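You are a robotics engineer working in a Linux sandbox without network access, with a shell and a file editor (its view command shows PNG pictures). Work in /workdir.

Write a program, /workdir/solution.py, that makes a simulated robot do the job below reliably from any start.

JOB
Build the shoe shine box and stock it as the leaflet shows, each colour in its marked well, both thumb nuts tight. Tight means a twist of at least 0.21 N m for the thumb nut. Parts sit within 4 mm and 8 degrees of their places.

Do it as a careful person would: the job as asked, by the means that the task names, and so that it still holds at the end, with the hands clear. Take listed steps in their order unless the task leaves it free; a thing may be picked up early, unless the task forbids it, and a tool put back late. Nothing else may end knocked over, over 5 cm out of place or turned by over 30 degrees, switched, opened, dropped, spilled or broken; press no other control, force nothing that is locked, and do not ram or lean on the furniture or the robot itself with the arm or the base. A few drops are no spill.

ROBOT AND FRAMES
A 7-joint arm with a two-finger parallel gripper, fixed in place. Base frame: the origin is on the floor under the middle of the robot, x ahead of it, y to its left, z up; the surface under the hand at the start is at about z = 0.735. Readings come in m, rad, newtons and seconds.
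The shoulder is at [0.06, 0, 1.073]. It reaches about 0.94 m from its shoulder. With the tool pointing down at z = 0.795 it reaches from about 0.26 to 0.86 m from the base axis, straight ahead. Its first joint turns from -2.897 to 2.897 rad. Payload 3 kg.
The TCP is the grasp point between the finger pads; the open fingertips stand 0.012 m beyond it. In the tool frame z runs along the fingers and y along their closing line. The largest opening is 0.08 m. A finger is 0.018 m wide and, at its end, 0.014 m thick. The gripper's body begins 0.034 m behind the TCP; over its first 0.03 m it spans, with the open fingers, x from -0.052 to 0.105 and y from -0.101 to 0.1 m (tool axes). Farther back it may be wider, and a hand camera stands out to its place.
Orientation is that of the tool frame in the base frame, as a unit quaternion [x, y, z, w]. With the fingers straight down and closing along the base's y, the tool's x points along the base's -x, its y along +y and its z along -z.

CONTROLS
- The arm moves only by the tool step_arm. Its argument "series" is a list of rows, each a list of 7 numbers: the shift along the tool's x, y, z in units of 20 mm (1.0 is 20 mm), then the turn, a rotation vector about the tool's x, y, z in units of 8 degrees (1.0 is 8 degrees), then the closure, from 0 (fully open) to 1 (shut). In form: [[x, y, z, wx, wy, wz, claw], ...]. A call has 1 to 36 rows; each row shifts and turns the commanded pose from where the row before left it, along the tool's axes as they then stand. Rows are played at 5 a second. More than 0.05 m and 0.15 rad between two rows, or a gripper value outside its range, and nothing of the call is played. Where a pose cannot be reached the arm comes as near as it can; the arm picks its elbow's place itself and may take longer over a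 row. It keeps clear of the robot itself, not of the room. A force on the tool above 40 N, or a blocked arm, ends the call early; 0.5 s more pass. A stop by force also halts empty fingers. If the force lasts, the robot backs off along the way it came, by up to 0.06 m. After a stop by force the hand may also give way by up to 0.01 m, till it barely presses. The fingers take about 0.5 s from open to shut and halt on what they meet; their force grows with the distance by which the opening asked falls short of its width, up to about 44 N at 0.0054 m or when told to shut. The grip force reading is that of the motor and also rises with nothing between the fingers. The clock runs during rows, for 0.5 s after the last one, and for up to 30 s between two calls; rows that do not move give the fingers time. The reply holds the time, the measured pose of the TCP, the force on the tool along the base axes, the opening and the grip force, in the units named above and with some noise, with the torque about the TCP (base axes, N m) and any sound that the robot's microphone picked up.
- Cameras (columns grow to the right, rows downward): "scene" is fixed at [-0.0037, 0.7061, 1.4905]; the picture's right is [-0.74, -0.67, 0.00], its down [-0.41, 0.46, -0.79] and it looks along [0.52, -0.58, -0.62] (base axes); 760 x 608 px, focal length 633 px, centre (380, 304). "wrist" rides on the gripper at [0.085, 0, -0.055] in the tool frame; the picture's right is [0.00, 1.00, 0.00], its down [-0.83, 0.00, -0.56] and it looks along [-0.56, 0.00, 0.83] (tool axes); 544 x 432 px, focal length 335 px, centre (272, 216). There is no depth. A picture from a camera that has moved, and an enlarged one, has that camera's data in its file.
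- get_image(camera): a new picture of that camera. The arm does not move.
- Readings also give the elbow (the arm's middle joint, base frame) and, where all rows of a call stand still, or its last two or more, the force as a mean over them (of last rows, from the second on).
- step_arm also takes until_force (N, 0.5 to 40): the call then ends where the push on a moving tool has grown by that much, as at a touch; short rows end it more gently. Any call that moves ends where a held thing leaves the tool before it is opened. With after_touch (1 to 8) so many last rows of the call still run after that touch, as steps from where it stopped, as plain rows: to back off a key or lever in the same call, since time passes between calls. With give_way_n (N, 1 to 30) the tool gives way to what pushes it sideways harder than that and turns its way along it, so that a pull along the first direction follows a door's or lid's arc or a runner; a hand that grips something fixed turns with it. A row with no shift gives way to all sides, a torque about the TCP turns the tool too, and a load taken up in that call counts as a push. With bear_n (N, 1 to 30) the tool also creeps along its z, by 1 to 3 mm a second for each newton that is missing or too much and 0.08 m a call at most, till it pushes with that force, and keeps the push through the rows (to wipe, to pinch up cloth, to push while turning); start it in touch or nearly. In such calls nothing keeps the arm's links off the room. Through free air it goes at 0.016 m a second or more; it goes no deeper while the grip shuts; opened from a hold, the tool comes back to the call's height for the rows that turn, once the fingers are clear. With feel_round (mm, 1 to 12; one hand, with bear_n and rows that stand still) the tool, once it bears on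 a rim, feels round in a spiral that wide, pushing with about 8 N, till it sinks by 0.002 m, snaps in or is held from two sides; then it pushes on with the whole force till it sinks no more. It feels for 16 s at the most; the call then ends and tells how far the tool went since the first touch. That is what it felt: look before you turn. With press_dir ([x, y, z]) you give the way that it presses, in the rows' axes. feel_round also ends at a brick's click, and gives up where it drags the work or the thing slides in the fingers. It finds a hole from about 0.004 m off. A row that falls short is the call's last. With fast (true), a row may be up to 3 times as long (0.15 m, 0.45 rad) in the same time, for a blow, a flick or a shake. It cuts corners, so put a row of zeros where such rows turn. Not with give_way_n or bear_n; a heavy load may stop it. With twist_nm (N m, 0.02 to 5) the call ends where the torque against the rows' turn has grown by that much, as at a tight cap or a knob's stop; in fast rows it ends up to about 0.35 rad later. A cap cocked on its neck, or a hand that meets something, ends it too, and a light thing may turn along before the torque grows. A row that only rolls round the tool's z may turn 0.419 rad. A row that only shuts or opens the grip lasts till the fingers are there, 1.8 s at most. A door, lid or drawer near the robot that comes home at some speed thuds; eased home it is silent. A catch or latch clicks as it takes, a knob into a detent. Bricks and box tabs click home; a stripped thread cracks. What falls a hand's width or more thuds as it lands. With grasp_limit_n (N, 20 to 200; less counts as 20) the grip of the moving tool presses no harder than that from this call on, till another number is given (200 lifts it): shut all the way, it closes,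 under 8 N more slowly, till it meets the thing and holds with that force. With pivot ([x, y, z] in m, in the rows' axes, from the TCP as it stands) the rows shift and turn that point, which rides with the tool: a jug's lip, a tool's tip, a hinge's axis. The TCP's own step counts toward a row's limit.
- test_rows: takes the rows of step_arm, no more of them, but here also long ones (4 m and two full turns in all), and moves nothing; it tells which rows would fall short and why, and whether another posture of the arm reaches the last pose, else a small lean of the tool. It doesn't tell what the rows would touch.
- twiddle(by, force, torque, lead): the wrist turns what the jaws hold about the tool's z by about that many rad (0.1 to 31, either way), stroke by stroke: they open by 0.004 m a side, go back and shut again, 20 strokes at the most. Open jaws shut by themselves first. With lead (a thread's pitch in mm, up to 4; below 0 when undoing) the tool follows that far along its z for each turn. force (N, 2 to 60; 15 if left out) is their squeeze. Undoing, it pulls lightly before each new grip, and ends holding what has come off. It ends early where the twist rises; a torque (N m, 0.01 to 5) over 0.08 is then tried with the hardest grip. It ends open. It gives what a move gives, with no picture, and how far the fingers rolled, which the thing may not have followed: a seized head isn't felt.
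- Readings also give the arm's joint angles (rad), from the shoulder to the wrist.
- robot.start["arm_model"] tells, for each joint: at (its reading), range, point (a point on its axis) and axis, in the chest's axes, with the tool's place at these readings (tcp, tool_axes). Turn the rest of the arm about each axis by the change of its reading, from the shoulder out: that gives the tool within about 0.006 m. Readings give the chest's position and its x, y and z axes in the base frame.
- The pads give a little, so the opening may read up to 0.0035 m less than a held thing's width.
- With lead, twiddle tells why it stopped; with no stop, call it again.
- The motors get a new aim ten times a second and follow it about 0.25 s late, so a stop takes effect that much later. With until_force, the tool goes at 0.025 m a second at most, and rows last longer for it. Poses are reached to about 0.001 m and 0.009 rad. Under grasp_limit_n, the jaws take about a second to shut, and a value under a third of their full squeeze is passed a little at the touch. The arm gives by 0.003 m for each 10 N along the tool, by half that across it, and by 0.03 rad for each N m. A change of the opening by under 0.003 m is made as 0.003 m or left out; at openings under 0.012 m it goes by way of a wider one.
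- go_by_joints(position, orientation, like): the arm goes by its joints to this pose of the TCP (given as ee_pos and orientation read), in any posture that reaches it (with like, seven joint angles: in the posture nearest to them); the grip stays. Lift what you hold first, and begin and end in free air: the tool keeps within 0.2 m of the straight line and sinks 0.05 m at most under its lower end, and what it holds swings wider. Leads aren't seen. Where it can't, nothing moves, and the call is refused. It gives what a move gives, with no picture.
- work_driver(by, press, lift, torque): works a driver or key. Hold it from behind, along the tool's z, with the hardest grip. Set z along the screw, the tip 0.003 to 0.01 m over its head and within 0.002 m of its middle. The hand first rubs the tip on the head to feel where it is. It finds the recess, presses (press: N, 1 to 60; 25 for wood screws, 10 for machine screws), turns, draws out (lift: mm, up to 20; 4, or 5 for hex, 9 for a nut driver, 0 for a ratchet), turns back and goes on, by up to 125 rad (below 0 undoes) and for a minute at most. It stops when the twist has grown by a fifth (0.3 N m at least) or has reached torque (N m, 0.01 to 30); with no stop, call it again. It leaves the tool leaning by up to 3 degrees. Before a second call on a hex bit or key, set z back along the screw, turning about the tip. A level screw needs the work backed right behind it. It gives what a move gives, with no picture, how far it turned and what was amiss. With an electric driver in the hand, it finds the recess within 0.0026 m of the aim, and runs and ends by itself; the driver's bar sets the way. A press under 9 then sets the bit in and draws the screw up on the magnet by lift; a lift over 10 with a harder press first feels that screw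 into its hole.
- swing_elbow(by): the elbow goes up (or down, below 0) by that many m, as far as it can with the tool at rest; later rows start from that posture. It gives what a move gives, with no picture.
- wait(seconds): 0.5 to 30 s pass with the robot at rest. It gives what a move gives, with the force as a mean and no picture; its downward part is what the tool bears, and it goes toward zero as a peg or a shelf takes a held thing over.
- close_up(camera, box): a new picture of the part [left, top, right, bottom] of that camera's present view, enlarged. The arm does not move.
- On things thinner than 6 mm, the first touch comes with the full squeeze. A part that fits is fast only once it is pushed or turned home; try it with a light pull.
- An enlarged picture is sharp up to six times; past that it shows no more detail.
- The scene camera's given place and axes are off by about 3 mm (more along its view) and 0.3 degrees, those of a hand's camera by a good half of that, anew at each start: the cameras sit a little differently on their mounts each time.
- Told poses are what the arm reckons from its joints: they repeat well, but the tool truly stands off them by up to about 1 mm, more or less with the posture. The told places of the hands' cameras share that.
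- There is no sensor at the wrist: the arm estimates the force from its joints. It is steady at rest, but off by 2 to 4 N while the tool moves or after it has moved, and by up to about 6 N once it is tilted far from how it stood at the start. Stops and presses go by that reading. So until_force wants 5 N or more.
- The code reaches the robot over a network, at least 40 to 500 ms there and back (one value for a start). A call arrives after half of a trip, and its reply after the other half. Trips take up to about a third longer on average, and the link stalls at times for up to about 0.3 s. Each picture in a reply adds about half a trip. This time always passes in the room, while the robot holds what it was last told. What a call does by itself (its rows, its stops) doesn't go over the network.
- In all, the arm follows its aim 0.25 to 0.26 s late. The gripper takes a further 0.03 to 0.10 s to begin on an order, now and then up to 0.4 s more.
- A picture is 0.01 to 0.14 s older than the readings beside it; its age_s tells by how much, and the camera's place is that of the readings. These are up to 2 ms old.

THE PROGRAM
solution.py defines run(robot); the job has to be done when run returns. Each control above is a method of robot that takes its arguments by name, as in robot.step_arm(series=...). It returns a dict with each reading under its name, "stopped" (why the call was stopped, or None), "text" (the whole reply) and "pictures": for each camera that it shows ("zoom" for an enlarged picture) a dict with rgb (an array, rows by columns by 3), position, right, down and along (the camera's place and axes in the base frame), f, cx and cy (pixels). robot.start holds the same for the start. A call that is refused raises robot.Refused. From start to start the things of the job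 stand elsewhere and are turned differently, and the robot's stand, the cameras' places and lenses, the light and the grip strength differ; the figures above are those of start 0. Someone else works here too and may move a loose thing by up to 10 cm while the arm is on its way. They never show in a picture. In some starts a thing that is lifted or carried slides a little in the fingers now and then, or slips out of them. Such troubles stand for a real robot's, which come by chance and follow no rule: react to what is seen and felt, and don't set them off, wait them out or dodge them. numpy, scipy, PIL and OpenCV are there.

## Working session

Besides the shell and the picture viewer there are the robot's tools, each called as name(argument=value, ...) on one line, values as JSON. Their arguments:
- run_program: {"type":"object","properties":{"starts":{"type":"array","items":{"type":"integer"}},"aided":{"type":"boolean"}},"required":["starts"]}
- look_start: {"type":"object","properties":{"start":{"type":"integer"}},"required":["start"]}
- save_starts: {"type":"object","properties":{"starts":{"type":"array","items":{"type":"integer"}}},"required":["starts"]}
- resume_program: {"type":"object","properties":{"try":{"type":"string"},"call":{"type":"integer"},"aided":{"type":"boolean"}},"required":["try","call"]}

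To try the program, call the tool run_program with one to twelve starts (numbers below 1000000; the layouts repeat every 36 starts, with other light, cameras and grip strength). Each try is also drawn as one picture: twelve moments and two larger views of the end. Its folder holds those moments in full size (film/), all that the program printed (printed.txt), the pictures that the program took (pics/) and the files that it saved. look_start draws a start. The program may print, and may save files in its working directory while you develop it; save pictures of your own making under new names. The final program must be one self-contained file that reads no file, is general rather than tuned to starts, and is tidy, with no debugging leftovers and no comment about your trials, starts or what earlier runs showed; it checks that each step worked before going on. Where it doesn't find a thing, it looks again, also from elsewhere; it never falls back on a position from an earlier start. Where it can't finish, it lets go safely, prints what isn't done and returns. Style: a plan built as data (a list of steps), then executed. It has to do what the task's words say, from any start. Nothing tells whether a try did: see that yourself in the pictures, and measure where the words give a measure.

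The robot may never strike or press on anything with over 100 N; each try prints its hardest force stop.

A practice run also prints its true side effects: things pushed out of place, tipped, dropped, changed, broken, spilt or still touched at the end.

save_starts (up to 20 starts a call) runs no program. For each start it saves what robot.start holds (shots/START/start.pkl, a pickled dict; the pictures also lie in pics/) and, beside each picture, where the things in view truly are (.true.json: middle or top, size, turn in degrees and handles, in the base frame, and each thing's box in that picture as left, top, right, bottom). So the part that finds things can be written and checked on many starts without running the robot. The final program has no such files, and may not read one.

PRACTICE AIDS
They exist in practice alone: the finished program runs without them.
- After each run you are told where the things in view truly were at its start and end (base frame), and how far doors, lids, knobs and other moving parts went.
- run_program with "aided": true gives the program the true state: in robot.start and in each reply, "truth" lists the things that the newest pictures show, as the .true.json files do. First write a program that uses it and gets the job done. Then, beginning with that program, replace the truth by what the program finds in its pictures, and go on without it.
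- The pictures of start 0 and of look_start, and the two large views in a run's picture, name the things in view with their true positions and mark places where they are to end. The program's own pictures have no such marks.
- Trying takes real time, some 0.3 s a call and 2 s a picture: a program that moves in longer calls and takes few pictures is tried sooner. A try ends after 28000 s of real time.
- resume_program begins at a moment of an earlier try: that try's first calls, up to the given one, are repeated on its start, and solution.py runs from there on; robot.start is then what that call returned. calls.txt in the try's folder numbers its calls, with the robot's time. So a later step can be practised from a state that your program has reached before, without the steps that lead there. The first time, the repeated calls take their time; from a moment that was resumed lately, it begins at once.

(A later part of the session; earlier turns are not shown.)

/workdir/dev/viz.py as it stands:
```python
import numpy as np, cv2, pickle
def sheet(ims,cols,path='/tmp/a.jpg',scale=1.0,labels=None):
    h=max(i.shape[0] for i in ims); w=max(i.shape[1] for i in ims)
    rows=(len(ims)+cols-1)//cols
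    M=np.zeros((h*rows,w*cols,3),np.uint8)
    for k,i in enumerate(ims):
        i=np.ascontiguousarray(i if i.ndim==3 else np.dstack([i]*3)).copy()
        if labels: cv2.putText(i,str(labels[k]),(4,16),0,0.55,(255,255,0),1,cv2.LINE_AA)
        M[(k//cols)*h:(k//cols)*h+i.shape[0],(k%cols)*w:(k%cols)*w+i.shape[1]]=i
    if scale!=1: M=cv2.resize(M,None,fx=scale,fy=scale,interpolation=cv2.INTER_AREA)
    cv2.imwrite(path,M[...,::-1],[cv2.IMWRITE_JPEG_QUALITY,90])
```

run_program(starts=[115,116,117,118,124,125,126,130,131,138,139,140], aided=true)

```text
start 115: the program ran to its end; ended at 1475 s after 837 calls; force stops 0; side effects: none; picture: runs/050_start115/film.png
truly, at the start (base frame, m): shine box base middle [0.492, 0.359, 0.818], turned -32.0 degrees; green end panel middle [0.13, 0.627, 0.805], turned 41.0 degrees; red side panel middle [0.294, 0.56, 0.769], turned 41.0 degrees; green end panel middle [0.249, 0.731, 0.805], turned 41.0 degrees; red side panel middle [0.324, 0.526, 0.769], turned 41.0 degrees; yellow divider middle [0.268, 0.59, 0.769], turned 41.0 degrees; foot rest middle [0.228, 0.635, 0.762], turned 41.0 degrees; black polish tin middle [0.781, 0.007, 0.752], turned 172.0 degrees; black dauber middle [0.677, 0.196, 0.787], turned 143.0 degrees; brown polish tin middle [0.684, -0.045, 0.753], turned 66.0 degrees; brown dauber middle [0.902, 0.171, 0.787], turned 26.0 degrees; cream polish tin middle [0.619, 0.034, 0.753], turned -176.0 degrees; cream dauber middle [0.572, 0.091, 0.787], turned -120.0 degrees; blue bottle middle [0.718, 0.274, 0.789], turned -179.0 degrees; white bottle middle [0.811, 0.206, 0.789], turned -9.0 degrees; thumb nut middle [0.858, 0.119, 0.751], turned -29.0 degrees
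truly, at the end (base frame, m): shine box base middle [0.489, 0.359, 0.818], turned -32.0 degrees; green end panel middle [0.365, 0.435, 0.811], turned 58.0 degrees; red side panel middle [0.45, 0.298, 0.775], turned -32.0 degrees; green end panel middle [0.612, 0.284, 0.811], turned -122.0 degrees; red side panel middle [0.526, 0.421, 0.775], turned 148.0 degrees; yellow divider middle [0.488, 0.358, 0.775], turned 58.0 degrees; foot rest middle [0.488, 0.359, 0.883], turned -32.0 degrees; black polish tin middle [0.502, 0.308, 0.773], turned -119.0 degrees; black dauber middle [0.434, 0.343, 0.793], turned -138.0 degrees; brown polish tin middle [0.539, 0.369, 0.773], turned 141.0 degrees; brown dauber middle [0.457, 0.379, 0.793], turned -5.0 degrees; cream polish tin middle [0.563, 0.313, 0.773], turned -57.0 degrees; cream dauber middle [0.479, 0.415, 0.793], turned -106.0 degrees; blue bottle middle [0.396, 0.376, 0.795], turned 119.0 degrees; white bottle middle [0.432, 0.434, 0.795], turned -100.0 degrees; thumb nut middle [0.592, 0.295, 0.894], turned -71.0 degrees
left [] calls 837 cpu 102

start 116: the program ran to its end; ended at 1757 s after 799 calls; force stops 0; side effects: none; picture: runs/050_start116/film.png
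truly, at the start (base frame, m): shine box base middle [0.365, 0.465, 0.818], turned -45.0 degrees; green end panel middle [0.031, 0.714, 0.805], turned 44.0 degrees; red side panel middle [0.198, 0.656, 0.769], turned 44.0 degrees; green end panel middle [0.144, 0.824, 0.805], turned 44.0 degrees; red side panel middle [0.229, 0.623, 0.769], turned 44.0 degrees; yellow divider middle [0.17, 0.684, 0.769], turned 44.0 degrees; foot rest middle [0.128, 0.727, 0.762], turned 44.0 degrees; black polish tin middle [0.627, 0.06, 0.751], turned 158.0 degrees; black dauber middle [0.81, 0.261, 0.787], turned 100.0 degrees; brown polish tin middle [0.513, 0.153, 0.753], turned 174.0 degrees; brown dauber middle [0.752, 0.212, 0.787], turned -15.0 degrees; cream polish tin middle [0.565, 0.23, 0.753], turned 136.0 degrees; cream dauber middle [0.525, 0.34, 0.779], turned -101.0 degrees; blue bottle middle [0.481, 0.263, 0.789], turned -172.0 degrees; white bottle middle [0.742, 0.342, 0.789], turned 79.0 degrees; thumb nut middle [0.583, 0.401, 0.744], turned -45.0 degrees
truly, at the end (base frame, m): shine box base middle [0.363, 0.463, 0.818], turned -45.0 degrees; green end panel middle [0.465, 0.359, 0.811], turned 45.0 degrees; red side panel middle [0.312, 0.412, 0.775], turned -45.0 degrees; green end panel middle [0.261, 0.566, 0.811], turned -135.0 degrees; red side panel middle [0.414, 0.514, 0.775], turned 135.0 degrees; yellow divider middle [0.364, 0.463, 0.775], turned 45.0 degrees; foot rest middle [0.363, 0.463, 0.883], turned -45.0 degrees; black polish tin middle [0.364, 0.41, 0.773], turned 157.0 degrees; black dauber middle [0.306, 0.46, 0.793], turned 156.0 degrees; brown polish tin middle [0.416, 0.461, 0.773], turned -171.0 degrees; brown dauber middle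 [0.337, 0.49, 0.793], turned 105.0 degrees; cream polish tin middle [0.425, 0.401, 0.773], turned -134.0 degrees; cream dauber middle [0.366, 0.519, 0.793], turned -101.0 degrees; blue bottle middle [0.277, 0.502, 0.795], turned -157.0 degrees; white bottle middle [0.325, 0.549, 0.795], turned 64.0 degrees; thumb nut middle [0.277, 0.549, 0.894], turned 54.0 degrees
left [] calls 799 cpu 106

start 117: the program ran to its end; ended at 1518 s after 699 calls; force stops 0; side effects: none; picture: runs/050_start117/film.png
truly, at the start (base frame, m): shine box base middle [0.448, 0.391, 0.818], turned -54.0 degrees; green end panel middle [0.112, 0.674, 0.805], turned 41.0 degrees; red side panel middle [0.275, 0.606, 0.769], turned 41.0 degrees; green end panel middle [0.232, 0.778, 0.805], turned 41.0 degrees; red side panel middle [0.304, 0.572, 0.769], turned 41.0 degrees; yellow divider middle [0.249, 0.637, 0.769], turned 41.0 degrees; foot rest middle [0.21, 0.682, 0.762], turned 41.0 degrees; black polish tin middle [0.66, -0.012, 0.753], turned -82.0 degrees; black dauber middle [0.874, 0.232, 0.779], turned -168.0 degrees; brown polish tin middle [0.552, 0.148, 0.753], turned -45.0 degrees; brown dauber middle [0.782, 0.201, 0.787], turned 50.0 degrees; cream polish tin middle [0.591, 0.233, 0.753], turned -131.0 degrees; cream dauber middle [0.579, 0.039, 0.779], turned 140.0 degrees; blue bottle middle [0.712, 0.327, 0.789], turned -48.0 degrees; white bottle middle [0.853, 0.17, 0.789], turned 37.0 degrees; thumb nut middle [0.602, 0.105, 0.751], turned 127.0 degrees
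truly, at the end (base frame, m): shine box base middle [0.448, 0.392, 0.818], turned -54.0 degrees; green end panel middle [0.161, 0.641, 0.776], turned 45.0 degrees; red side panel middle [0.39, 0.35, 0.775], turned -54.0 degrees; green end panel middle [0.535, 0.275, 0.811], turned -144.0 degrees; red side panel middle [0.506, 0.435, 0.775], turned 126.0 degrees; yellow divider middle [0.448, 0.391, 0.775], turned 36.0 degrees; foot rest middle [0.21, 0.682, 0.762], turned 41.0 degrees; black polish tin middle [0.442, 0.34, 0.773], turned -60.0 degrees; black dauber middle [0.392, 0.397, 0.793], turned -117.0 degrees; brown polish tin middle [0.5, 0.382, 0.773], turned 24.0 degrees; brown dauber middle [0.427, 0.423, 0.793], turned 153.0 degrees; cream polish tin middle [0.501, 0.322, 0.773], turned 24.0 degrees; cream dauber middle [0.46, 0.447, 0.793], turned 146.0 degrees; blue bottle middle [0.369, 0.443, 0.795], turned -42.0 degrees; white bottle middle [0.424, 0.483, 0.795], turned 150.0 degrees; thumb nut middle [0.602, 0.105, 0.751], turned 127.0 degrees
left [14, 15, 16, 17, 18, 19, 20, 21, 22] calls 699 cpu 721

start 118: the program ran to its end; ended at 1681 s after 859 calls; force stops 0; side effects: none; picture: runs/050_start118/film.png
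truly, at the start (base frame, m): shine box base middle [0.45, 0.392, 0.818], turned -42.0 degrees; green end panel middle [0.059, 0.616, 0.805], turned 44.0 degrees; red side panel middle [0.226, 0.559, 0.769], turned 44.0 degrees; green end panel middle [0.171, 0.727, 0.805], turned 44.0 degrees; red side panel middle [0.257, 0.526, 0.769], turned 44.0 degrees; yellow divider middle [0.198, 0.587, 0.769], turned 44.0 degrees; foot rest middle [0.156, 0.63, 0.762], turned 44.0 degrees; black polish tin middle [0.594, -0.034, 0.753], turned 104.0 degrees; black dauber middle [0.564, 0.209, 0.787], turned -99.0 degrees; brown polish tin middle [0.458, 0.09, 0.751], turned 132.0 degrees; brown dauber middle [0.747, 0.152, 0.787], turned 160.0 degrees; cream polish tin middle [0.804, 0.182, 0.753], turned -173.0 degrees; cream dauber middle [0.643, 0.287, 0.787], turned 130.0 degrees; blue bottle middle [0.767, 0.09, 0.789], turned 141.0 degrees; white bottle middle [0.671, 0.053, 0.789], turned 146.0 degrees; thumb nut middle [0.699, 0.335, 0.744], turned 168.0 degrees
truly, at the end (base frame, m): shine box base middle [0.451, 0.39, 0.818], turned -42.0 degrees; green end panel middle [0.343, 0.486, 0.811], turned 48.0 degrees; red side panel middle [0.403, 0.337, 0.775], turned -42.0 degrees; green end panel middle [0.561, 0.295, 0.811], turned -132.0 degrees; red side panel middle [0.499, 0.445, 0.775], turned 138.0 degrees; yellow divider middle [0.451, 0.39, 0.775], turned 48.0 degrees; foot rest middle [0.452, 0.39, 0.883], turned -41.0 degrees; black polish tin middle [0.456, 0.338, 0.773], turned -105.0 degrees; black dauber middle [0.395, 0.385, 0.793], turned -66.0 degrees; brown polish tin middle [0.504, 0.391, 0.773], turned 150.0 degrees; brown dauber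 middle [0.423, 0.416, 0.793], turned -73.0 degrees; cream polish tin middle [0.517, 0.331, 0.773], turned -170.0 degrees; cream dauber middle [0.452, 0.447, 0.793], turned 118.0 degrees; blue bottle middle [0.363, 0.424, 0.795], turned 100.0 degrees; white bottle middle [0.408, 0.475, 0.795], turned 169.0 degrees; thumb nut middle [0.36, 0.471, 0.894], turned -179.0 degrees
left [] calls 859 cpu 103

start 124: the program ran to its end; ended at 1454 s after 810 calls; force stops 0; side effects: none; picture: runs/050_start124/film.png
truly, at the start (base frame, m): shine box base middle [0.413, 0.423, 0.818], turned -56.0 degrees; green end panel middle [0.07, 0.699, 0.805], turned 46.0 degrees; red side panel middle [0.239, 0.645, 0.769], turned 46.0 degrees; green end panel middle [0.181, 0.812, 0.805], turned 46.0 degrees; red side panel middle [0.271, 0.614, 0.769], turned 46.0 degrees; yellow divider middle [0.21, 0.673, 0.769], turned 46.0 degrees; foot rest middle [0.167, 0.715, 0.762], turned 46.0 degrees; black polish tin middle [0.813, 0.177, 0.751], turned 118.0 degrees; black dauber middle [0.66, 0.174, 0.787], turned -5.0 degrees; brown polish tin middle [0.523, 0.209, 0.753], turned -34.0 degrees; brown dauber middle [0.608, 0.013, 0.779], turned -48.0 degrees; cream polish tin middle [0.688, 0.412, 0.752], turned 158.0 degrees; cream dauber middle [0.602, 0.147, 0.787], turned 117.0 degrees; blue bottle middle [0.732, 0.307, 0.789], turned -140.0 degrees; white bottle middle [0.776, 0.227, 0.789], turned -155.0 degrees; thumb nut middle [0.666, 0.318, 0.751], turned -61.0 degrees
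truly, at the end (base frame, m): shine box base middle [0.412, 0.422, 0.818], turned -56.0 degrees; green end panel middle [0.492, 0.301, 0.811], turned 34.0 degrees; red side panel middle [0.352, 0.383, 0.775], turned -56.0 degrees; green end panel middle [0.332, 0.543, 0.811], turned -146.0 degrees; red side panel middle [0.472, 0.463, 0.775], turned 124.0 degrees; yellow divider middle [0.411, 0.422, 0.775], turned 34.0 degrees; foot rest middle [0.412, 0.423, 0.883], turned -56.0 degrees; black polish tin middle [0.404, 0.372, 0.773], turned 167.0 degrees; black dauber middle [0.356, 0.43, 0.793], turned 53.0 degrees; brown polish tin middle [0.463, 0.411, 0.773], turned -1.0 degrees; brown dauber middle [0.392, 0.455, 0.793], turned 75.0 degrees; cream polish tin middle [0.462, 0.349, 0.773], turned 103.0 degrees; cream dauber middle [0.426, 0.478, 0.793], turned 106.0 degrees; blue bottle middle [0.335, 0.477, 0.795], turned -136.0 degrees; white bottle middle [0.392, 0.515, 0.795], turned -167.0 degrees; thumb nut middle [0.345, 0.524, 0.894], turned -71.0 degrees
left [] calls 810 cpu 113

start 125: the program ran to its end; ended at 1591 s after 758 calls; force stops 0; side effects: none; picture: runs/050_start125/film.png
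truly, at the start (base frame, m): shine box base middle [0.47, 0.252, 0.818], turned -50.0 degrees; green end panel middle [0.089, 0.485, 0.805], turned 50.0 degrees; red side panel middle [0.26, 0.443, 0.769], turned 50.0 degrees; green end panel middle [0.191, 0.605, 0.805], turned 50.0 degrees; red side panel middle [0.295, 0.414, 0.769], turned 50.0 degrees; yellow divider middle [0.23, 0.469, 0.769], turned 50.0 degrees; foot rest middle [0.184, 0.507, 0.762], turned 50.0 degrees; black polish tin middle [0.487, -0.01, 0.75], turned 16.0 degrees; black dauber middle [0.681, 0.036, 0.787], turned 39.0 degrees; brown polish tin middle [0.755, -0.096, 0.753], turned 58.0 degrees; brown dauber middle [0.553, 0.026, 0.787], turned -122.0 degrees; cream polish tin middle [0.772, 0.096, 0.753], turned 145.0 degrees; cream dauber middle [0.851, 0.028, 0.787], turned -174.0 degrees; blue bottle middle [0.623, 0.076, 0.789], turned -168.0 degrees; white bottle middle [0.631, -0.047, 0.789], turned -20.0 degrees; thumb nut middle [0.819, -0.025, 0.751], turned 80.0 degrees
truly, at the end (base frame, m): shine box base middle [0.47, 0.251, 0.818], turned -50.0 degrees; green end panel middle [0.563, 0.141, 0.811], turned 40.0 degrees; red side panel middle [0.415, 0.206, 0.775], turned -50.0 degrees; green end panel middle [0.376, 0.362, 0.811], turned 40.0 degrees; red side panel middle [0.525, 0.298, 0.775], turned 130.0 degrees; yellow divider middle [0.47, 0.252, 0.775], turned 40.0 degrees; foot rest middle [0.47, 0.252, 0.883], turned -50.0 degrees; black polish tin middle [0.468, 0.2, 0.773], turned -48.0 degrees; black dauber middle [0.413, 0.253, 0.793], turned 109.0 degrees; brown polish tin middle [0.522, 0.245, 0.773], turned 128.0 degrees; brown dauber middle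 [0.446, 0.281, 0.793], turned 8.0 degrees; cream polish tin middle [0.527, 0.183, 0.773], turned 169.0 degrees; cream dauber middle [0.479, 0.307, 0.793], turned 46.0 degrees; blue bottle middle [0.387, 0.297, 0.795], turned 127.0 degrees; white bottle middle [0.439, 0.341, 0.795], turned -10.0 degrees; thumb nut middle [0.549, 0.158, 0.894], turned 62.0 degrees
left [] calls 758 cpu 100

start 126: the program ran to its end; ended at 1520 s after 834 calls; force stops 0; side effects: none; picture: runs/050_start126/film.png
truly, at the start (base frame, m): shine box base middle [0.482, 0.482, 0.818], turned -38.0 degrees; green end panel middle [0.111, 0.731, 0.805], turned 51.0 degrees; red side panel middle [0.284, 0.694, 0.769], turned 51.0 degrees; green end panel middle [0.21, 0.854, 0.805], turned 51.0 degrees; red side panel middle [0.319, 0.665, 0.769], turned 51.0 degrees; yellow divider middle [0.253, 0.719, 0.769], turned 51.0 degrees; foot rest middle [0.206, 0.756, 0.762], turned 51.0 degrees; black polish tin middle [0.665, 0.106, 0.753], turned -45.0 degrees; black dauber middle [0.656, 0.035, 0.779], turned 42.0 degrees; brown polish tin middle [0.731, 0.322, 0.753], turned 65.0 degrees; brown dauber middle [0.777, 0.35, 0.787], turned -133.0 degrees; cream polish tin middle [0.641, 0.184, 0.753], turned -151.0 degrees; cream dauber middle [0.77, 0.132, 0.779], turned 66.0 degrees; blue bottle middle [0.836, 0.188, 0.781], turned -64.0 degrees; white bottle middle [0.588, 0.216, 0.789], turned -153.0 degrees; thumb nut middle [0.694, 0.379, 0.751], turned -142.0 degrees
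truly, at the end (base frame, m): shine box base middle [0.481, 0.482, 0.818], turned -38.0 degrees; green end panel middle [0.594, 0.391, 0.811], turned -128.0 degrees; red side panel middle [0.435, 0.426, 0.775], turned -38.0 degrees; green end panel middle [0.367, 0.572, 0.811], turned 52.0 degrees; red side panel middle [0.525, 0.539, 0.775], turned 142.0 degrees; yellow divider middle [0.48, 0.482, 0.775], turned 52.0 degrees; foot rest middle [0.48, 0.482, 0.883], turned -38.0 degrees; black polish tin middle [0.487, 0.431, 0.773], turned -53.0 degrees; black dauber middle [0.424, 0.473, 0.793], turned 125.0 degrees; brown polish tin middle [0.532, 0.486, 0.773], turned -93.0 degrees; brown dauber middle [0.45, 0.505, 0.793], turned -42.0 degrees; cream polish tin middle [0.549, 0.427, 0.773], turned -69.0 degrees; blue bottle middle [0.39, 0.511, 0.795], turned -28.0 degrees; white bottle middle [0.434, 0.563, 0.795], turned -147.0 degrees; thumb nut middle [0.385, 0.557, 0.894], turned 102.0 degrees; thumb nut middle [0.576, 0.406, 0.894], turned 159.0 degrees
left [] calls 834 cpu 101

start 130: the program ran to its end; ended at 1541 s after 869 calls; force stops 0; side effects: none; picture: runs/050_start130/film.png
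truly, at the start (base frame, m): shine box base middle [0.442, 0.387, 0.818], turned -49.0 degrees; green end panel middle [0.089, 0.662, 0.805], turned 37.0 degrees; red side panel middle [0.248, 0.584, 0.769], turned 37.0 degrees; green end panel middle [0.215, 0.757, 0.805], turned 37.0 degrees; red side panel middle [0.275, 0.548, 0.769], turned 37.0 degrees; yellow divider middle [0.224, 0.616, 0.769], turned 37.0 degrees; foot rest middle [0.187, 0.663, 0.762], turned 37.0 degrees; black polish tin middle [0.724, 0.282, 0.753], turned -98.0 degrees; black dauber middle [0.574, 0.06, 0.779], turned 143.0 degrees; brown polish tin middle [0.686, -0.011, 0.753], turned -83.0 degrees; brown dauber middle [0.771, 0.059, 0.787], turned -71.0 degrees; cream polish tin middle [0.694, 0.1, 0.753], turned -140.0 degrees; cream dauber middle [0.811, 0.23, 0.787], turned 147.0 degrees; blue bottle middle [0.648, 0.246, 0.789], turned 55.0 degrees; white bottle middle [0.883, 0.169, 0.789], turned 5.0 degrees; thumb nut middle [0.847, 0.254, 0.751], turned -48.0 degrees
truly, at the end (base frame, m): shine box base middle [0.443, 0.386, 0.818], turned -50.0 degrees; green end panel middle [0.348, 0.496, 0.811], turned 40.0 degrees; red side panel middle [0.387, 0.339, 0.775], turned -50.0 degrees; green end panel middle [0.536, 0.275, 0.811], turned -140.0 degrees; red side panel middle [0.497, 0.432, 0.775], turned 130.0 degrees; yellow divider middle [0.441, 0.385, 0.775], turned 40.0 degrees; foot rest middle [0.442, 0.385, 0.883], turned -50.0 degrees; black polish tin middle [0.439, 0.334, 0.773], turned 77.0 degrees; black dauber middle [0.387, 0.387, 0.793], turned -147.0 degrees; brown polish tin middle [0.493, 0.38, 0.773], turned -27.0 degrees; brown dauber middle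 [0.418, 0.415, 0.793], turned 59.0 degrees; cream polish tin middle [0.499, 0.32, 0.773], turned -55.0 degrees; cream dauber middle [0.45, 0.442, 0.793], turned 7.0 degrees; blue bottle middle [0.359, 0.431, 0.795], turned -25.0 degrees; white bottle middle [0.411, 0.475, 0.795], turned -120.0 degrees; thumb nut middle [0.521, 0.292, 0.894], turned 103.0 degrees
left [] calls 869 cpu 110

start 131: the program ran to its end; ended at 1609 s after 928 calls; force stops 0; side effects: none; picture: runs/050_start131/film.png
truly, at the start (base frame, m): shine box base middle [0.403, 0.414, 0.818], turned -47.0 degrees; green end panel middle [0.063, 0.706, 0.805], turned 41.0 degrees; red side panel middle [0.226, 0.637, 0.769], turned 41.0 degrees; green end panel middle [0.183, 0.809, 0.805], turned 41.0 degrees; red side panel middle [0.255, 0.603, 0.769], turned 41.0 degrees; yellow divider middle [0.2, 0.668, 0.769], turned 41.0 degrees; foot rest middle [0.161, 0.713, 0.762], turned 41.0 degrees; black polish tin middle [0.656, 0.024, 0.753], turned -115.0 degrees; black dauber middle [0.727, 0.108, 0.787], turned 74.0 degrees; brown polish tin middle [0.576, 0.248, 0.753], turned -152.0 degrees; brown dauber middle [0.732, 0.249, 0.787], turned -152.0 degrees; cream polish tin middle [0.496, 0.149, 0.753], turned 50.0 degrees; cream dauber middle [0.629, 0.21, 0.787], turned -17.0 degrees; blue bottle middle [0.528, 0.206, 0.789], turned -32.0 degrees; white bottle middle [0.844, 0.254, 0.789], turned -51.0 degrees; thumb nut middle [0.822, 0.198, 0.751], turned 43.0 degrees
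truly, at the end (base frame, m): shine box base middle [0.403, 0.412, 0.818], turned -47.0 degrees; green end panel middle [0.502, 0.306, 0.811], turned 43.0 degrees; red side panel middle [0.35, 0.363, 0.775], turned -47.0 degrees; green end panel middle [0.305, 0.519, 0.811], turned -137.0 degrees; red side panel middle [0.456, 0.461, 0.775], turned 133.0 degrees; yellow divider middle [0.403, 0.412, 0.775], turned 43.0 degrees; foot rest middle [0.403, 0.412, 0.883], turned -47.0 degrees; black polish tin middle [0.403, 0.361, 0.773], turned -87.0 degrees; black dauber middle [0.347, 0.411, 0.793], turned 132.0 degrees; brown polish tin middle [0.455, 0.409, 0.773], turned 177.0 degrees; brown dauber middle [0.378, 0.439, 0.793], turned -36.0 degrees; cream polish tin middle [0.463, 0.348, 0.773], turned -148.0 degrees; blue bottle middle [0.318, 0.453, 0.795], turned -109.0 degrees; white bottle middle [0.367, 0.499, 0.795], turned -173.0 degrees; thumb nut middle [0.486, 0.322, 0.894], turned -139.0 degrees; thumb nut middle [0.32, 0.501, 0.894], turned -12.0 degrees
left [] calls 928 cpu 127

start 138: the program ran to its end; ended at 1516 s after 784 calls; force stops 0; side effects: none; picture: runs/050_start138/film.png
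truly, at the start (base frame, m): shine box base middle [0.512, 0.391, 0.818], turned -47.0 degrees; green end panel middle [0.135, 0.632, 0.805], turned 40.0 degrees; red side panel middle [0.298, 0.563, 0.769], turned 40.0 degrees; green end panel middle [0.255, 0.734, 0.805], turned 40.0 degrees; red side panel middle [0.327, 0.529, 0.769], turned 40.0 degrees; yellow divider middle [0.272, 0.593, 0.769], turned 40.0 degrees; foot rest middle [0.233, 0.639, 0.762], turned 40.0 degrees; black polish tin middle [0.829, 0.059, 0.752], turned -73.0 degrees; black dauber middle [0.641, 0.036, 0.787], turned -27.0 degrees; brown polish tin middle [0.552, 0.062, 0.75], turned -89.0 degrees; brown dauber middle [0.894, 0.116, 0.779], turned -160.0 degrees; cream polish tin middle [0.769, 0.018, 0.753], turned -58.0 degrees; cream dauber middle [0.667, 0.1, 0.787], turned -22.0 degrees; blue bottle middle [0.849, 0.214, 0.789], turned 48.0 degrees; white bottle middle [0.692, 0.268, 0.789], turned -150.0 degrees; thumb nut middle [0.581, 0.185, 0.746], turned -69.0 degrees
truly, at the end (base frame, m): shine box base middle [0.513, 0.39, 0.818], turned -46.0 degrees; green end panel middle [0.412, 0.494, 0.811], turned 44.0 degrees; red side panel middle [0.46, 0.34, 0.775], turned -46.0 degrees; green end panel middle [0.612, 0.285, 0.811], turned -136.0 degrees; red side panel middle [0.565, 0.439, 0.775], turned 133.0 degrees; yellow divider middle [0.512, 0.389, 0.775], turned 44.0 degrees; foot rest middle [0.514, 0.39, 0.883], turned -47.0 degrees; black polish tin middle [0.513, 0.338, 0.773], turned -13.0 degrees; black dauber middle [0.456, 0.388, 0.793], turned 47.0 degrees; brown polish tin middle [0.566, 0.386, 0.773], turned -60.0 degrees; brown dauber middle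 [0.488, 0.417, 0.793], turned 3.0 degrees; cream polish tin middle [0.572, 0.326, 0.773], turned 31.0 degrees; blue bottle middle [0.428, 0.43, 0.795], turned -134.0 degrees; white bottle middle [0.477, 0.477, 0.795], turned -166.0 degrees; thumb nut middle [0.429, 0.478, 0.894], turned -25.0 degrees; thumb nut middle [0.597, 0.301, 0.894], turned -57.0 degrees
left [] calls 784 cpu 105

start 139: the program ran to its end; ended at 1588 s after 755 calls; force stops 0; side effects: none; picture: runs/050_start139/film.png
truly, at the start (base frame, m): shine box base middle [0.379, 0.458, 0.818], turned -34.0 degrees; green end panel middle [0.013, 0.711, 0.805], turned 42.0 degrees; red side panel middle [0.177, 0.646, 0.769], turned 42.0 degrees; green end panel middle [0.131, 0.816, 0.805], turned 42.0 degrees; red side panel middle [0.207, 0.612, 0.769], turned 42.0 degrees; yellow divider middle [0.15, 0.675, 0.769], turned 42.0 degrees; foot rest middle [0.11, 0.72, 0.762], turned 42.0 degrees; black polish tin middle [0.622, 0.083, 0.753], turned 119.0 degrees; black dauber middle [0.641, 0.238, 0.787], turned -66.0 degrees; brown polish tin middle [0.451, 0.189, 0.753], turned 22.0 degrees; brown dauber middle [0.544, 0.181, 0.787], turned -65.0 degrees; cream polish tin middle [0.498, 0.126, 0.751], turned 47.0 degrees; cream dauber middle [0.752, 0.186, 0.779], turned 81.0 degrees; blue bottle middle [0.656, 0.184, 0.789], turned -88.0 degrees; white bottle middle [0.718, 0.346, 0.789], turned 89.0 degrees; thumb nut middle [0.671, 0.436, 0.744], turned -137.0 degrees
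truly, at the end (base frame, m): shine box base middle [0.378, 0.456, 0.818], turned -35.0 degrees; green end panel middle [0.258, 0.539, 0.811], turned 55.0 degrees; red side panel middle [0.336, 0.397, 0.775], turned -35.0 degrees; green end panel middle [0.497, 0.374, 0.811], turned -125.0 degrees; red side panel middle [0.418, 0.516, 0.775], turned 145.0 degrees; yellow divider middle [0.377, 0.456, 0.775], turned 55.0 degrees; foot rest middle [0.378, 0.457, 0.883], turned -35.0 degrees; black polish tin middle [0.388, 0.404, 0.773], turned 144.0 degrees; black dauber middle [0.322, 0.443, 0.793], turned 4.0 degrees; brown polish tin middle [0.429, 0.465, 0.773], turned 62.0 degrees; brown dauber middle [0.347, 0.479, 0.793], turned 65.0 degrees; cream polish tin middle [0.45, 0.407, 0.773], turned 132.0 degrees; blue bottle middle [0.286, 0.479, 0.795], turned -107.0 degrees; white bottle middle [0.325, 0.534, 0.795], turned 84.0 degrees; thumb nut middle [0.278, 0.526, 0.894], turned -166.0 degrees; thumb nut middle [0.478, 0.387, 0.894], turned -95.0 degrees
truly, parts that move: light switch rocker turns from -7 (shut) to 7 (open) degrees: 7 at the start, 7 to 7 on the way, 7 at the end
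left [] calls 755 cpu 92

start 140: the program ran to its end; ended at 1565 s after 838 calls; force stops 0; side effects: none; picture: runs/050_start140/film.png
truly, at the start (base frame, m): shine box base middle [0.394, 0.499, 0.818], turned -51.0 degrees; green end panel middle [0.014, 0.708, 0.805], turned 46.0 degrees; red side panel middle [0.182, 0.655, 0.769], turned 46.0 degrees; green end panel middle [0.124, 0.821, 0.805], turned 46.0 degrees; red side panel middle [0.214, 0.623, 0.769], turned 46.0 degrees; yellow divider middle [0.154, 0.683, 0.769], turned 46.0 degrees; foot rest middle [0.11, 0.724, 0.762], turned 46.0 degrees; black polish tin middle [0.589, 0.071, 0.753], turned 146.0 degrees; black dauber middle [0.603, 0.386, 0.787], turned -159.0 degrees; brown polish tin middle [0.625, 0.236, 0.753], turned 157.0 degrees; brown dauber middle [0.503, 0.318, 0.779], turned 173.0 degrees; cream polish tin middle [0.534, 0.141, 0.753], turned -120.0 degrees; cream dauber middle [0.699, 0.148, 0.787], turned 93.0 degrees; blue bottle middle [0.786, 0.252, 0.789], turned 75.0 degrees; white bottle middle [0.727, 0.323, 0.789], turned 28.0 degrees; thumb nut middle [0.625, 0.14, 0.751], turned 51.0 degrees
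truly, at the end (base frame, m): shine box base middle [0.393, 0.498, 0.818], turned -51.0 degrees; green end panel middle [0.301, 0.611, 0.811], turned 39.0 degrees; red side panel middle [0.337, 0.453, 0.775], turned -51.0 degrees; green end panel middle [0.485, 0.386, 0.811], turned -141.0 degrees; yellow divider middle [0.393, 0.498, 0.775], turned 39.0 degrees; foot rest middle [0.393, 0.498, 0.883], turned -51.0 degrees; black polish tin middle [0.39, 0.446, 0.773], turned 157.0 degrees; black dauber middle [0.337, 0.502, 0.793], turned -121.0 degrees; brown polish tin middle [0.444, 0.491, 0.773], turned 136.0 degrees; brown dauber middle [0.369, 0.528, 0.793], turned -117.0 degrees; cream polish tin middle [0.449, 0.43, 0.773], turned -42.0 degrees; cream dauber middle [0.402, 0.555, 0.793], turned 87.0 degrees; blue bottle middle [0.311, 0.545, 0.795], turned 99.0 degrees; white bottle middle [0.364, 0.588, 0.795], turned 4.0 degrees; thumb nut middle [0.47, 0.404, 0.894], turned 58.0 degrees; thumb nut middle [0.316, 0.593, 0.894], turned 116.0 degrees
left [] calls 838 cpu 109
```

```bash
cd /workdir; for d in runs/050_*; do echo "== $d"; grep -h '^!!' $d/log.txt | cut -c1-170 | head -24; done
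```

```text
== runs/050_start115
!! #258 a dauber into its well: the brown dauber stops 6 mm over its seat
!! #277 a dauber into its well: the brown dauber stops 5 mm over its seat
!! #280 set down brown dauber
!! #837 The box is built and stocked, and both nuts are tight.
== runs/050_start116
!! #330 a dauber into its well: the black dauber stops 12 mm over its seat
!! #799 The box is built and stocked, and both nuts are tight.
== runs/050_start117
!! #237 lost brown dauber near [0.78 0.2  0.89]
!! #237 a dauber into its well: the brown dauber has left the fingers
!! #437 lost red side panel near [0.28 0.61 0.84]
!! #437 the near side panel, cleats inward: the red side panel has left the fingers
!! #547 lost green end panel near [0.11 0.68 0.91]
!! #547 an end panel into its slots: the green end panel has left the fingers
!! #605 make room green end panel
!! #605 an end panel into its slots: there is no way to take the green end panel
!! #618 make room green end panel
!! #618 an end panel into its slots: there is no way to take the green end panel
!! #631 make room green end panel
!! #631 an end panel into its slots: there is no way to take the green end panel
!! #644 make room green end panel
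!! #644 an end panel into its slots: there is no way to take the green end panel
!! #657 make room green end panel
!! #657 an end panel into its slots: there is no way to take the green end panel
!! #670 make room green end panel
!! #670 an end panel into its slots: there is no way to take the green end panel
!! #683 make room green end panel
!! #683 an end panel into its slots: there is no way to take the green end panel
!! #696 make room green end panel
!! #696 an end panel into its slots: there is no way to take the green end panel
!! #699 Not done: an end panel into its slots; checking the walls; the foot rest onto the studs; a thumb nut onto its stud; a thumb nut tight; a thumb nut onto its stud; 
== runs/050_start118
!! #428 the near side panel, cleats inward: the red side panel stops 28 mm over its seat
!! #450 the near side panel, cleats inward: the red side panel stops 17 mm over its seat
!! #453 set down red side panel
!! #859 The box is built and stocked, and both nuts are tight.
== runs/050_start124
!! #338 a dauber into its well: the black dauber stops 11 mm over its seat
!! #810 The box is built and stocked, and both nuts are tight.
== runs/050_start125
!! #758 The box is built and stocked, and both nuts are tight.
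== runs/050_start126
!! #707 lost yellow thumb nut near [0.7  0.23 0.82]
!! #707 a thumb nut onto its stud: the yellow thumb nut has left the fingers
!! #834 The box is built and stocked, and both nuts are tight.
== runs/050_start130
!! #596 lost black foot rest near [0.19 0.66 0.77]
!! #596 the foot rest onto the studs: the black foot rest has left the fingers
!! #664 lost yellow thumb nut near [0.67 0.16 0.76]
!! #664 a thumb nut onto its stud: the yellow thumb nut has left the fingers
!! #869 The box is built and stocked, and both nuts are tight.
== runs/050_start131
!! #430 the near side panel, cleats inward: the red side panel does not sit right
!! #585 lost black foot rest near [0.16 0.71 0.82]
!! #585 the foot rest onto the studs: the black foot rest has left the fingers
!! #730 lost yellow thumb nut near [0.82 0.2  0.76]
!! #730 a thumb nut onto its stud: the yellow thumb nut has left the fingers
!! #759 lost yellow thumb nut near [0.82 0.2  0.83]
!! #759 a thumb nut onto its stud: the yellow thumb nut has left the fingers
!! #770 lost yellow thumb nut near [0.82 0.2  0.83]
!! #807 set down yellow thumb nut
!! #928 The box is built and stocked, and both nuts are tight.
== runs/050_start138
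!! #784 The box is built and stocked, and both nuts are tight.
== runs/050_start139
!! #755 The box is built and stocked, and both nuts are tight.
== runs/050_start140
!! #61 a tin into its well: the cream tin is not where it was
!! #72 lost cream tin near [0.53 0.14 0.75]
!! #481 lost yellow divider near [0.15 0.68 0.78]
!! #481 the divider between the cleats: the yellow divider has left the fingers
!! #838 The box is built and stocked, and both nuts are tight.
```

```bash
cd /workdir && sed -n '/^STEP 14/,/#618/p' runs/050_start117/log.txt | cut -c1-200 | head -70; ls runs/050_start117/ | grep -E '^v0(5[4-9]|60)'; cat dev/see.py; cat /tmp/m1.py; cat /tmp/q1.py
```

```text
STEP 14  an end panel into its slots call 596 cpu 95
   #605 refit green end panel q0.82 n393 [0.0 -0.1 -0.2 | 0.46 0.03 0.26] tilt 90
   #605 locate green end panel q0.82 n393 [0.0 -0.1 -0.2 | 0.46 0.03 0.26] tilt 90
   #605 advance green end panel at [-432.2 -94.0 41.0 | -72.80 62.83 -63.31] cpu 96
!! #605 make room green end panel
!! #605 an end panel into its slots: there is no way to take the green end panel
STEP 14  an end panel into its slots call 606 cpu 171
   #618 refit green end panel q0.82 n393 [0.2 0.1 0.1 | 0.01 -0.03 -0.08] tilt 90
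STEP 14  an end panel into its slots call 619 cpu 251
   #631 refit green end panel q0.83 n393 [-0.1 0.0 -0.1 | -0.08 0.02 0.04] tilt 90
   #631 locate green end panel q0.83 n393 [-0.1 0.0 -0.1 | -0.08 0.02 0.04] tilt 90
   #631 advance green end panel at [-432.2 -94.1 40.9 | -72.88 62.85 -63.29] cpu 253
!! #631 make room green end panel
!! #631 an end panel into its slots: there is no way to take the green end panel
STEP 14  an end panel into its slots call 632 cpu 332
   #644 refit green end panel q0.82 n394 [-0.3 0.2 0.2 | 0.01 0.00 0.03] tilt 90
   #644 locate green end panel q0.82 n394 [-0.3 0.2 0.2 | 0.01 0.00 0.03] tilt 90
   #644 advance green end panel at [-432.0 -93.8 40.6 | -72.85 62.86 -63.27] cpu 333
!! #644 make room green end panel
!! #644 an end panel into its slots: there is no way to take the green end panel
STEP 14  an end panel into its slots call 645 cpu 411
   #657 refit green end panel q0.83 n393 [0.2 -0.3 -0.2 | 0.07 0.03 -0.08] tilt 90
   #657 locate green end panel q0.83 n393 [0.2 -0.3 -0.2 | 0.07 0.03 -0.08] tilt 90
   #657 advance green end panel at [-432.3 -94.0 40.9 | -72.83 62.79 -63.38] cpu 413
!! #657 make room green end panel
!! #657 an end panel into its slots: there is no way to take the green end panel
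STEP 14  an end panel into its slots call 658 cpu 487
   #670 refit green end panel q0.80 n393 [0.1 0.1 0.2 | 0.02 -0.01 0.11] tilt 90
   #670 locate green end panel q0.80 n393 [0.1 0.1 0.2 | 0.02 -0.01 0.11] tilt 90
   #670 advance green end panel at [-432.1 -94.1 40.8 | -72.74 62.83 -63.30] cpu 488
!! #670 make room green end panel
!! #670 an end panel into its slots: there is no way to take the green end panel
STEP 14  an end panel into its slots call 671 cpu 565
   #683 refit green end panel q0.82 n394 [-0.1 -0.1 -0.1 | -0.12 -0.04 -0.01] tilt 90
   #683 locate green end panel q0.82 n394 [-0.1 -0.1 -0.1 | -0.12 -0.04 -0.01] tilt 90
   #683 advance green end panel at [-432.2 -94.0 40.9 | -72.87 62.87 -63.23] cpu 567
!! #683 make room green end panel
!! #683 an end panel into its slots: there is no way to take the green end panel
STEP 14  an end panel into its slots call 684 cpu 642
   #696 refit green end panel q0.82 n393 [0.1 -0.0 -0.0 | 0.05 0.01 -0.07] tilt 90
   #696 locate green end panel q0.82 n393 [0.1 -0.0 -0.0 | 0.05 0.01 -0.07] tilt 90
   #696 advance green end panel at [-432.2 -94.1 40.9 | -72.87 62.81 -63.31] cpu 643
!! #696 make room green end panel
!! #696 an end panel into its slots: there is no way to take the green end panel
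!! #699 Not done: an end panel into its slots; checking the walls; the foot rest onto the studs; a thumb nut onto its stud; a thumb nut tight; a thumb nut onto its stud; a thumb nut tight; the first n
left [14, 15, 16, 17, 18, 19, 20, 21, 22] calls 699 cpu 721
v0541_r.jpg
v0546_l.jpg
v0554_r.jpg
v0557_r.jpg
v0560_r.jpg
v0563_r.jpg
v0567_r.jpg
v0569_r.jpg
v0574_l.jpg
v0578_l.jpg
v0579_l.jpg
v0581_l.jpg
v0595_r.jpg
v0602_r.jpg
v0605_r.jpg
import sys,glob; sys.path.insert(0,'/workdir/dev')
from viz import *
# see.py RUN n1 n2 ... [cols=3] [scale=1]
a=sys.argv[1:]; o=dict(x.split('=') for x in a if '=' in x); a=[x for x in a if '=' not in x]
ims=[];lb=[];run=None
for x in a:
    if '_' in x: run=glob.glob('/workdir/runs/'+x.replace('_','_start'))[0]; continue
    f=sorted(glob.glob(f'{run}/v{int(x):04d}_*.jpg'))
    if f: ims.append(cv2.imread(f[-1])[...,::-1]); lb.append(x)
    else: print('no',x)
sheet(ims,int(o.get('cols',3)),scale=float(o.get('scale',1)),labels=lb)
import sys; sys.path.insert(0,'/workdir/dev')
from lib import *
def adv(r,n): return state(f'{rundir(r)}/a{n:04d}.pkl')
def topview(sc,extra=(),path=None,scale=1.1,lim=(-560,560,-230,330)):
    W,H=int((lim[1]-lim[0])*scale),int((lim[3]-lim[2])*scale); im=np.full((H,W,3),235,np.uint8)
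    px=lambda p:np.column_stack([(p[:,0]/MM-lim[0])*scale,(lim[3]-p[:,1]/MM)*scale]).astype(np.int32)
    B=inverse(sc.base)
    items=[(s,T,(150,120,80)) for s,T in sc.fixtures.items()]+[(*t.solid,dict(black=(0,0,0),brown=(130,60,20),cream=(200,190,130),blue=(0,0,255),white=(130,130,130),red=(255,0,0),yellow=(210,180,0),green=(0,150,0))[t.paint]) for t in sc.standing()]+list(extra)
    for s,T,c in items:
        for planes,(lo,hi) in zip(s.planes,s.bounds):
            P=s.corners[(np.abs((s.corners@planes[:,:3].T+planes[:,3]).max(1))<1e-5)]
            cv2.polylines(im,[cv2.convexHull(px(carry(B@T,P)))],True,c,1,cv2.LINE_AA)
    return im
def hand(T,gap,c=(255,0,255)): return [(s,U,c) for s,U in [*hand_pieces(T,gap),(CAMERA,T)]]
if __name__=='__main__':
  for n in (232,261):
    w=adv('033_78',n); sc=w.scene; t=[t for t in sc.things if t.kind is BOTTLES and t.paint=='white'][0]
    step=[s for s in PLAN if s.kind is BOTTLES and sc.marks[s]=='white'][0]
    print(show(inverse(sc.base)@t.pose),place(inverse(sc.base),w.arm.chain.shoulder))
    for k,g in enumerate(sc.stages(t,step.goals(sc))):
        t0=time.time(); m=plan_pick(w.arm.chain,t.kind,t.pose,g,sc.solids(t))
        print(k,len(g.poses),m and round(m.cost,1),'%.0fs'%(time.time()-t0),[((place(inverse(sc.base),place(T,BOTTLE.middle))/MM).round()[:2].tolist(),(inverse(sc.base)@T)[:3,2].round(1).tolist()) for T in g.poses[::8]] if k in(1,) else '')
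  sheet([topview(sc)],1)
import sys; sys.path.insert(0,'/tmp')
from m1 import *
for n in (848,875,902):
  w=adv('043_141',n); sc=w.scene; t=[t for t in sc.things if t.kind is NUTS and not t.step][0]
  step=PLAN[19]
  if n==848: S=list(sc.stages(t,step.goals(sc)))
  for k,g in enumerate(S):
    t0=time.time(); m=plan_pick(w.arm.chain,t.kind,t.pose,g,sc.solids(t))
    print(k,len(g.poses),m and (round(m.cost,1),show(m.hold@spin(np.pi,Y)),m.tool[:3,2],m.end[:3,2]),'%.0fs'%(time.time()-t0),sorted({int(angle_between(T[:3,2],Z)/DEG) for T in g.poses}))
    if m: break
```

```bash
cd /workdir && python dev/see.py 050_117 546 554 557 560 602 605 cols=3; grep -E 'T #|take' runs/050_start117/log.txt | sed -n '/#53[0-9]/,$p' | cut -c1-200 | head; cat dev/lib.py; cat /tmp/s2.py
```

```text
!  #535 take green end panel cost 1.0 gap 22 hold [24.5 0.0 113.0 | 0.00 10.00 0.00] tool z [-0.13 -0.11 -0.98]
   T #544 held green end panel in tool [16.   0.4 54.8], believed [15.4  0.  53.9] tilt 0
   T #547 green end panel moved [0.112, 0.675, 0.835] -> [0.129, 0.667, 0.818] tilt 0 -> 10 yaw 41.0 -> 50.0 (tcp [0.13 0.69 1.04])
   T #547 green end panel moved [0.232, 0.778, 0.805] -> [0.239, 0.784, 0.805] tilt 0 -> 0 yaw 41.0 -> 40.0 (tcp [0.13 0.69 1.04])
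   T #548 green end panel moved [0.129, 0.667, 0.818] -> [0.162, 0.64, 0.778] tilt 10 -> 86 yaw 50.0 -> 45.0 (tcp [0.13 0.69 1.04])
!  #563 take green end panel cost 1.1 gap 22 hold [24.5 0.0 113.0 | 0.00 10.00 0.00] tool z [ 0.13  0.11 -0.98]
   T #572 held green end panel in tool [14.6  0.2 54.8], believed [15.4  0.  53.9] tilt 0
!! #605 an end panel into its slots: there is no way to take the green end panel
!! #618 an end panel into its slots: there is no way to take the green end panel
!! #631 an end panel into its slots: there is no way to take the green end panel
import sys,pickle,glob,time,os
sys.path.insert(0,'/workdir/dev')
from viz import *
for _f in sorted(glob.glob('/workdir/src/[a-y]_*.py')): exec(compile(open(_f).read(),_f,'exec'))
np.set_printoptions(precision=3,suppress=True,linewidth=170)
def logs():
    return {int(f.split('start')[1].split('/')[0]):f for f in sorted(glob.glob('/workdir/runs/01[0-3]*/log.pkl'))}
def load(k):
    L=pickle.load(open(logs()[k],'rb')); V=[]
    for p in L:
        v=View(p,p['T'],p['gap'],inverse(p['T'])@camera_pose(p)); v.tag=p['tag']; V.append(v)
    truth=[]
    for p in L:
        for t in p['truth'] or []:
            if not any(t['name']==u['name'] and np.allclose(t['centre'],u['centre'],atol=.004) for u in truth): truth.append(t)
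    return V,truth
def draw(view,things,blockers=(),scale=1):
    im=cv2.resize(view.rgb,None,fx=scale,fy=scale,interpolation=cv2.INTER_CUBIC)
    for shape,T in things:
        p=carry(T,shape.edges(place(inverse(T),view.eye))[0]); p=p[view.shows(p,blockers)]
        for u in (view.project(p)+.5)*scale-.5: cv2.circle(im,(int(u[0]*16),int(u[1]*16)),12,(0,255,0),-1,cv2.LINE_AA,4)
    return im
def ortho_img(view,T,xs,ys,z=0):
    P=np.stack(np.broadcast_arrays(xs[None,:],ys[:,None],z),-1)
    px=view.project(carry(T,P.reshape(-1,3)).reshape(P.shape))
    return sample(view.rgb,px)*view.frames(px)[...,None].astype(np.uint8)
def calibrated(k):
    V,truth=load(k)
    b=[t for t in truth if t['name']=='shine box base'][0]
    B=flat(*b['centre'][:2],b['yaw']*DEG)
    C=[v for v in V if v.tag[-1]!='z']
    f,m=calibrate(B,C,[])
    for v in V:
        if v not in C: v.pose=v.pose@m
    return V,truth,f,m
def crop(v,c,things=(),r=0.055,n=200):
    u=v.project(c); h=r*v.f/np.linalg.norm(c-v.eye); s=n/(2*h)
    im=cv2.warpAffine(v.rgb,np.array([[s,0,n/2-s*u[0]],[0,s,n/2-s*u[1]]]),(n,n),flags=cv2.INTER_CUBIC)
    for S,T in things:
        p=carry(T,S.edges(place(inverse(T),v.eye))[0])
        for w in (v.project(p)-u)*s+n/2: cv2.circle(im,(int(w[0]*16),int(w[1]*16)),8,(0,255,0),-1,cv2.LINE_AA,4)
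    return im
for _i, _s in enumerate(PLAN): globals()['STEP%d' % _i] = _s
def state(path):
    class U(pickle.Unpickler):
        def persistent_load(s,k): return None if k=='robot' else globals()[k]
    return U(open(path,'rb')).load()
def show(D): return '[%s | %s]' % (' '.join('%.1f' % v for v in D[:3, 3] / MM), ' '.join('%.2f' % v for v in turn_vector(D[:3, :3]) / DEG))
def rundir(r): return glob.glob('/workdir/runs/'+r.replace('_','_start'))[0]
def pic(r,n):
    d=rundir(r); v,fx,things,held,in_hand,truth=state(f'{d}/p{n:04d}.pkl')
    fs=sorted((f for f in glob.glob(f'{d}/pics/*.png') if 'scene' not in f and '/000_' not in f),key=lambda f:int(os.path.basename(f).split('_')[0]))
    ps=pics(r); v.rgb=cv2.imread(fs[len(fs)-len(ps)+ps.index(n)])[...,::-1].copy(); v.blurs={}
    v.fx,v.things,v.held,v.in_hand,v.truth=fx,things,held,in_hand,truth
    return v
def pics(r): return sorted(int(f[-8:-4]) for f in glob.glob(rundir(r)+'/p*.pkl'))
def worker(r,n):
    ns=[int(f[-8:-4]) for f in glob.glob(rundir(r)+'/s*.pkl')]; n=max(m for m in ns if m<=n)
    return state(f'{rundir(r)}/s{n:04d}.pkl')
import glob,re
from collections import Counter
n=0; C=Counter()
for f in sorted(glob.glob('runs/0[2-4]*_start*/log.txt')):
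    L=open(f).read().split('\n')
    if L and L[0].startswith('resumed'): continue
    if sum(l.startswith('STEP') for l in L)<8 or any('FORCED' in l for l in L): continue
    n+=1
    for i,l in enumerate(L):
        if 'has left the fingers' in l:
            kind=re.search(r'the \w+ (.*) has left',l).group(1)
            how=[x for x in L[max(0,i-5):i] if 'left the tool' in x]
            how='jump' if how and 'go_by_joints' in how[-1] else 'rows'
            T=[x for x in L[max(0,i-5):i+3] if ' moved ' in x]
            C[kind,how]+=1
            if 'panel' in kind or 'rest' in kind or 'divider' in kind: print(f.split('/')[1],kind,how,T[-1].split('moved')[1][:110] if T else '')
print(n,sorted(C.items()))
```

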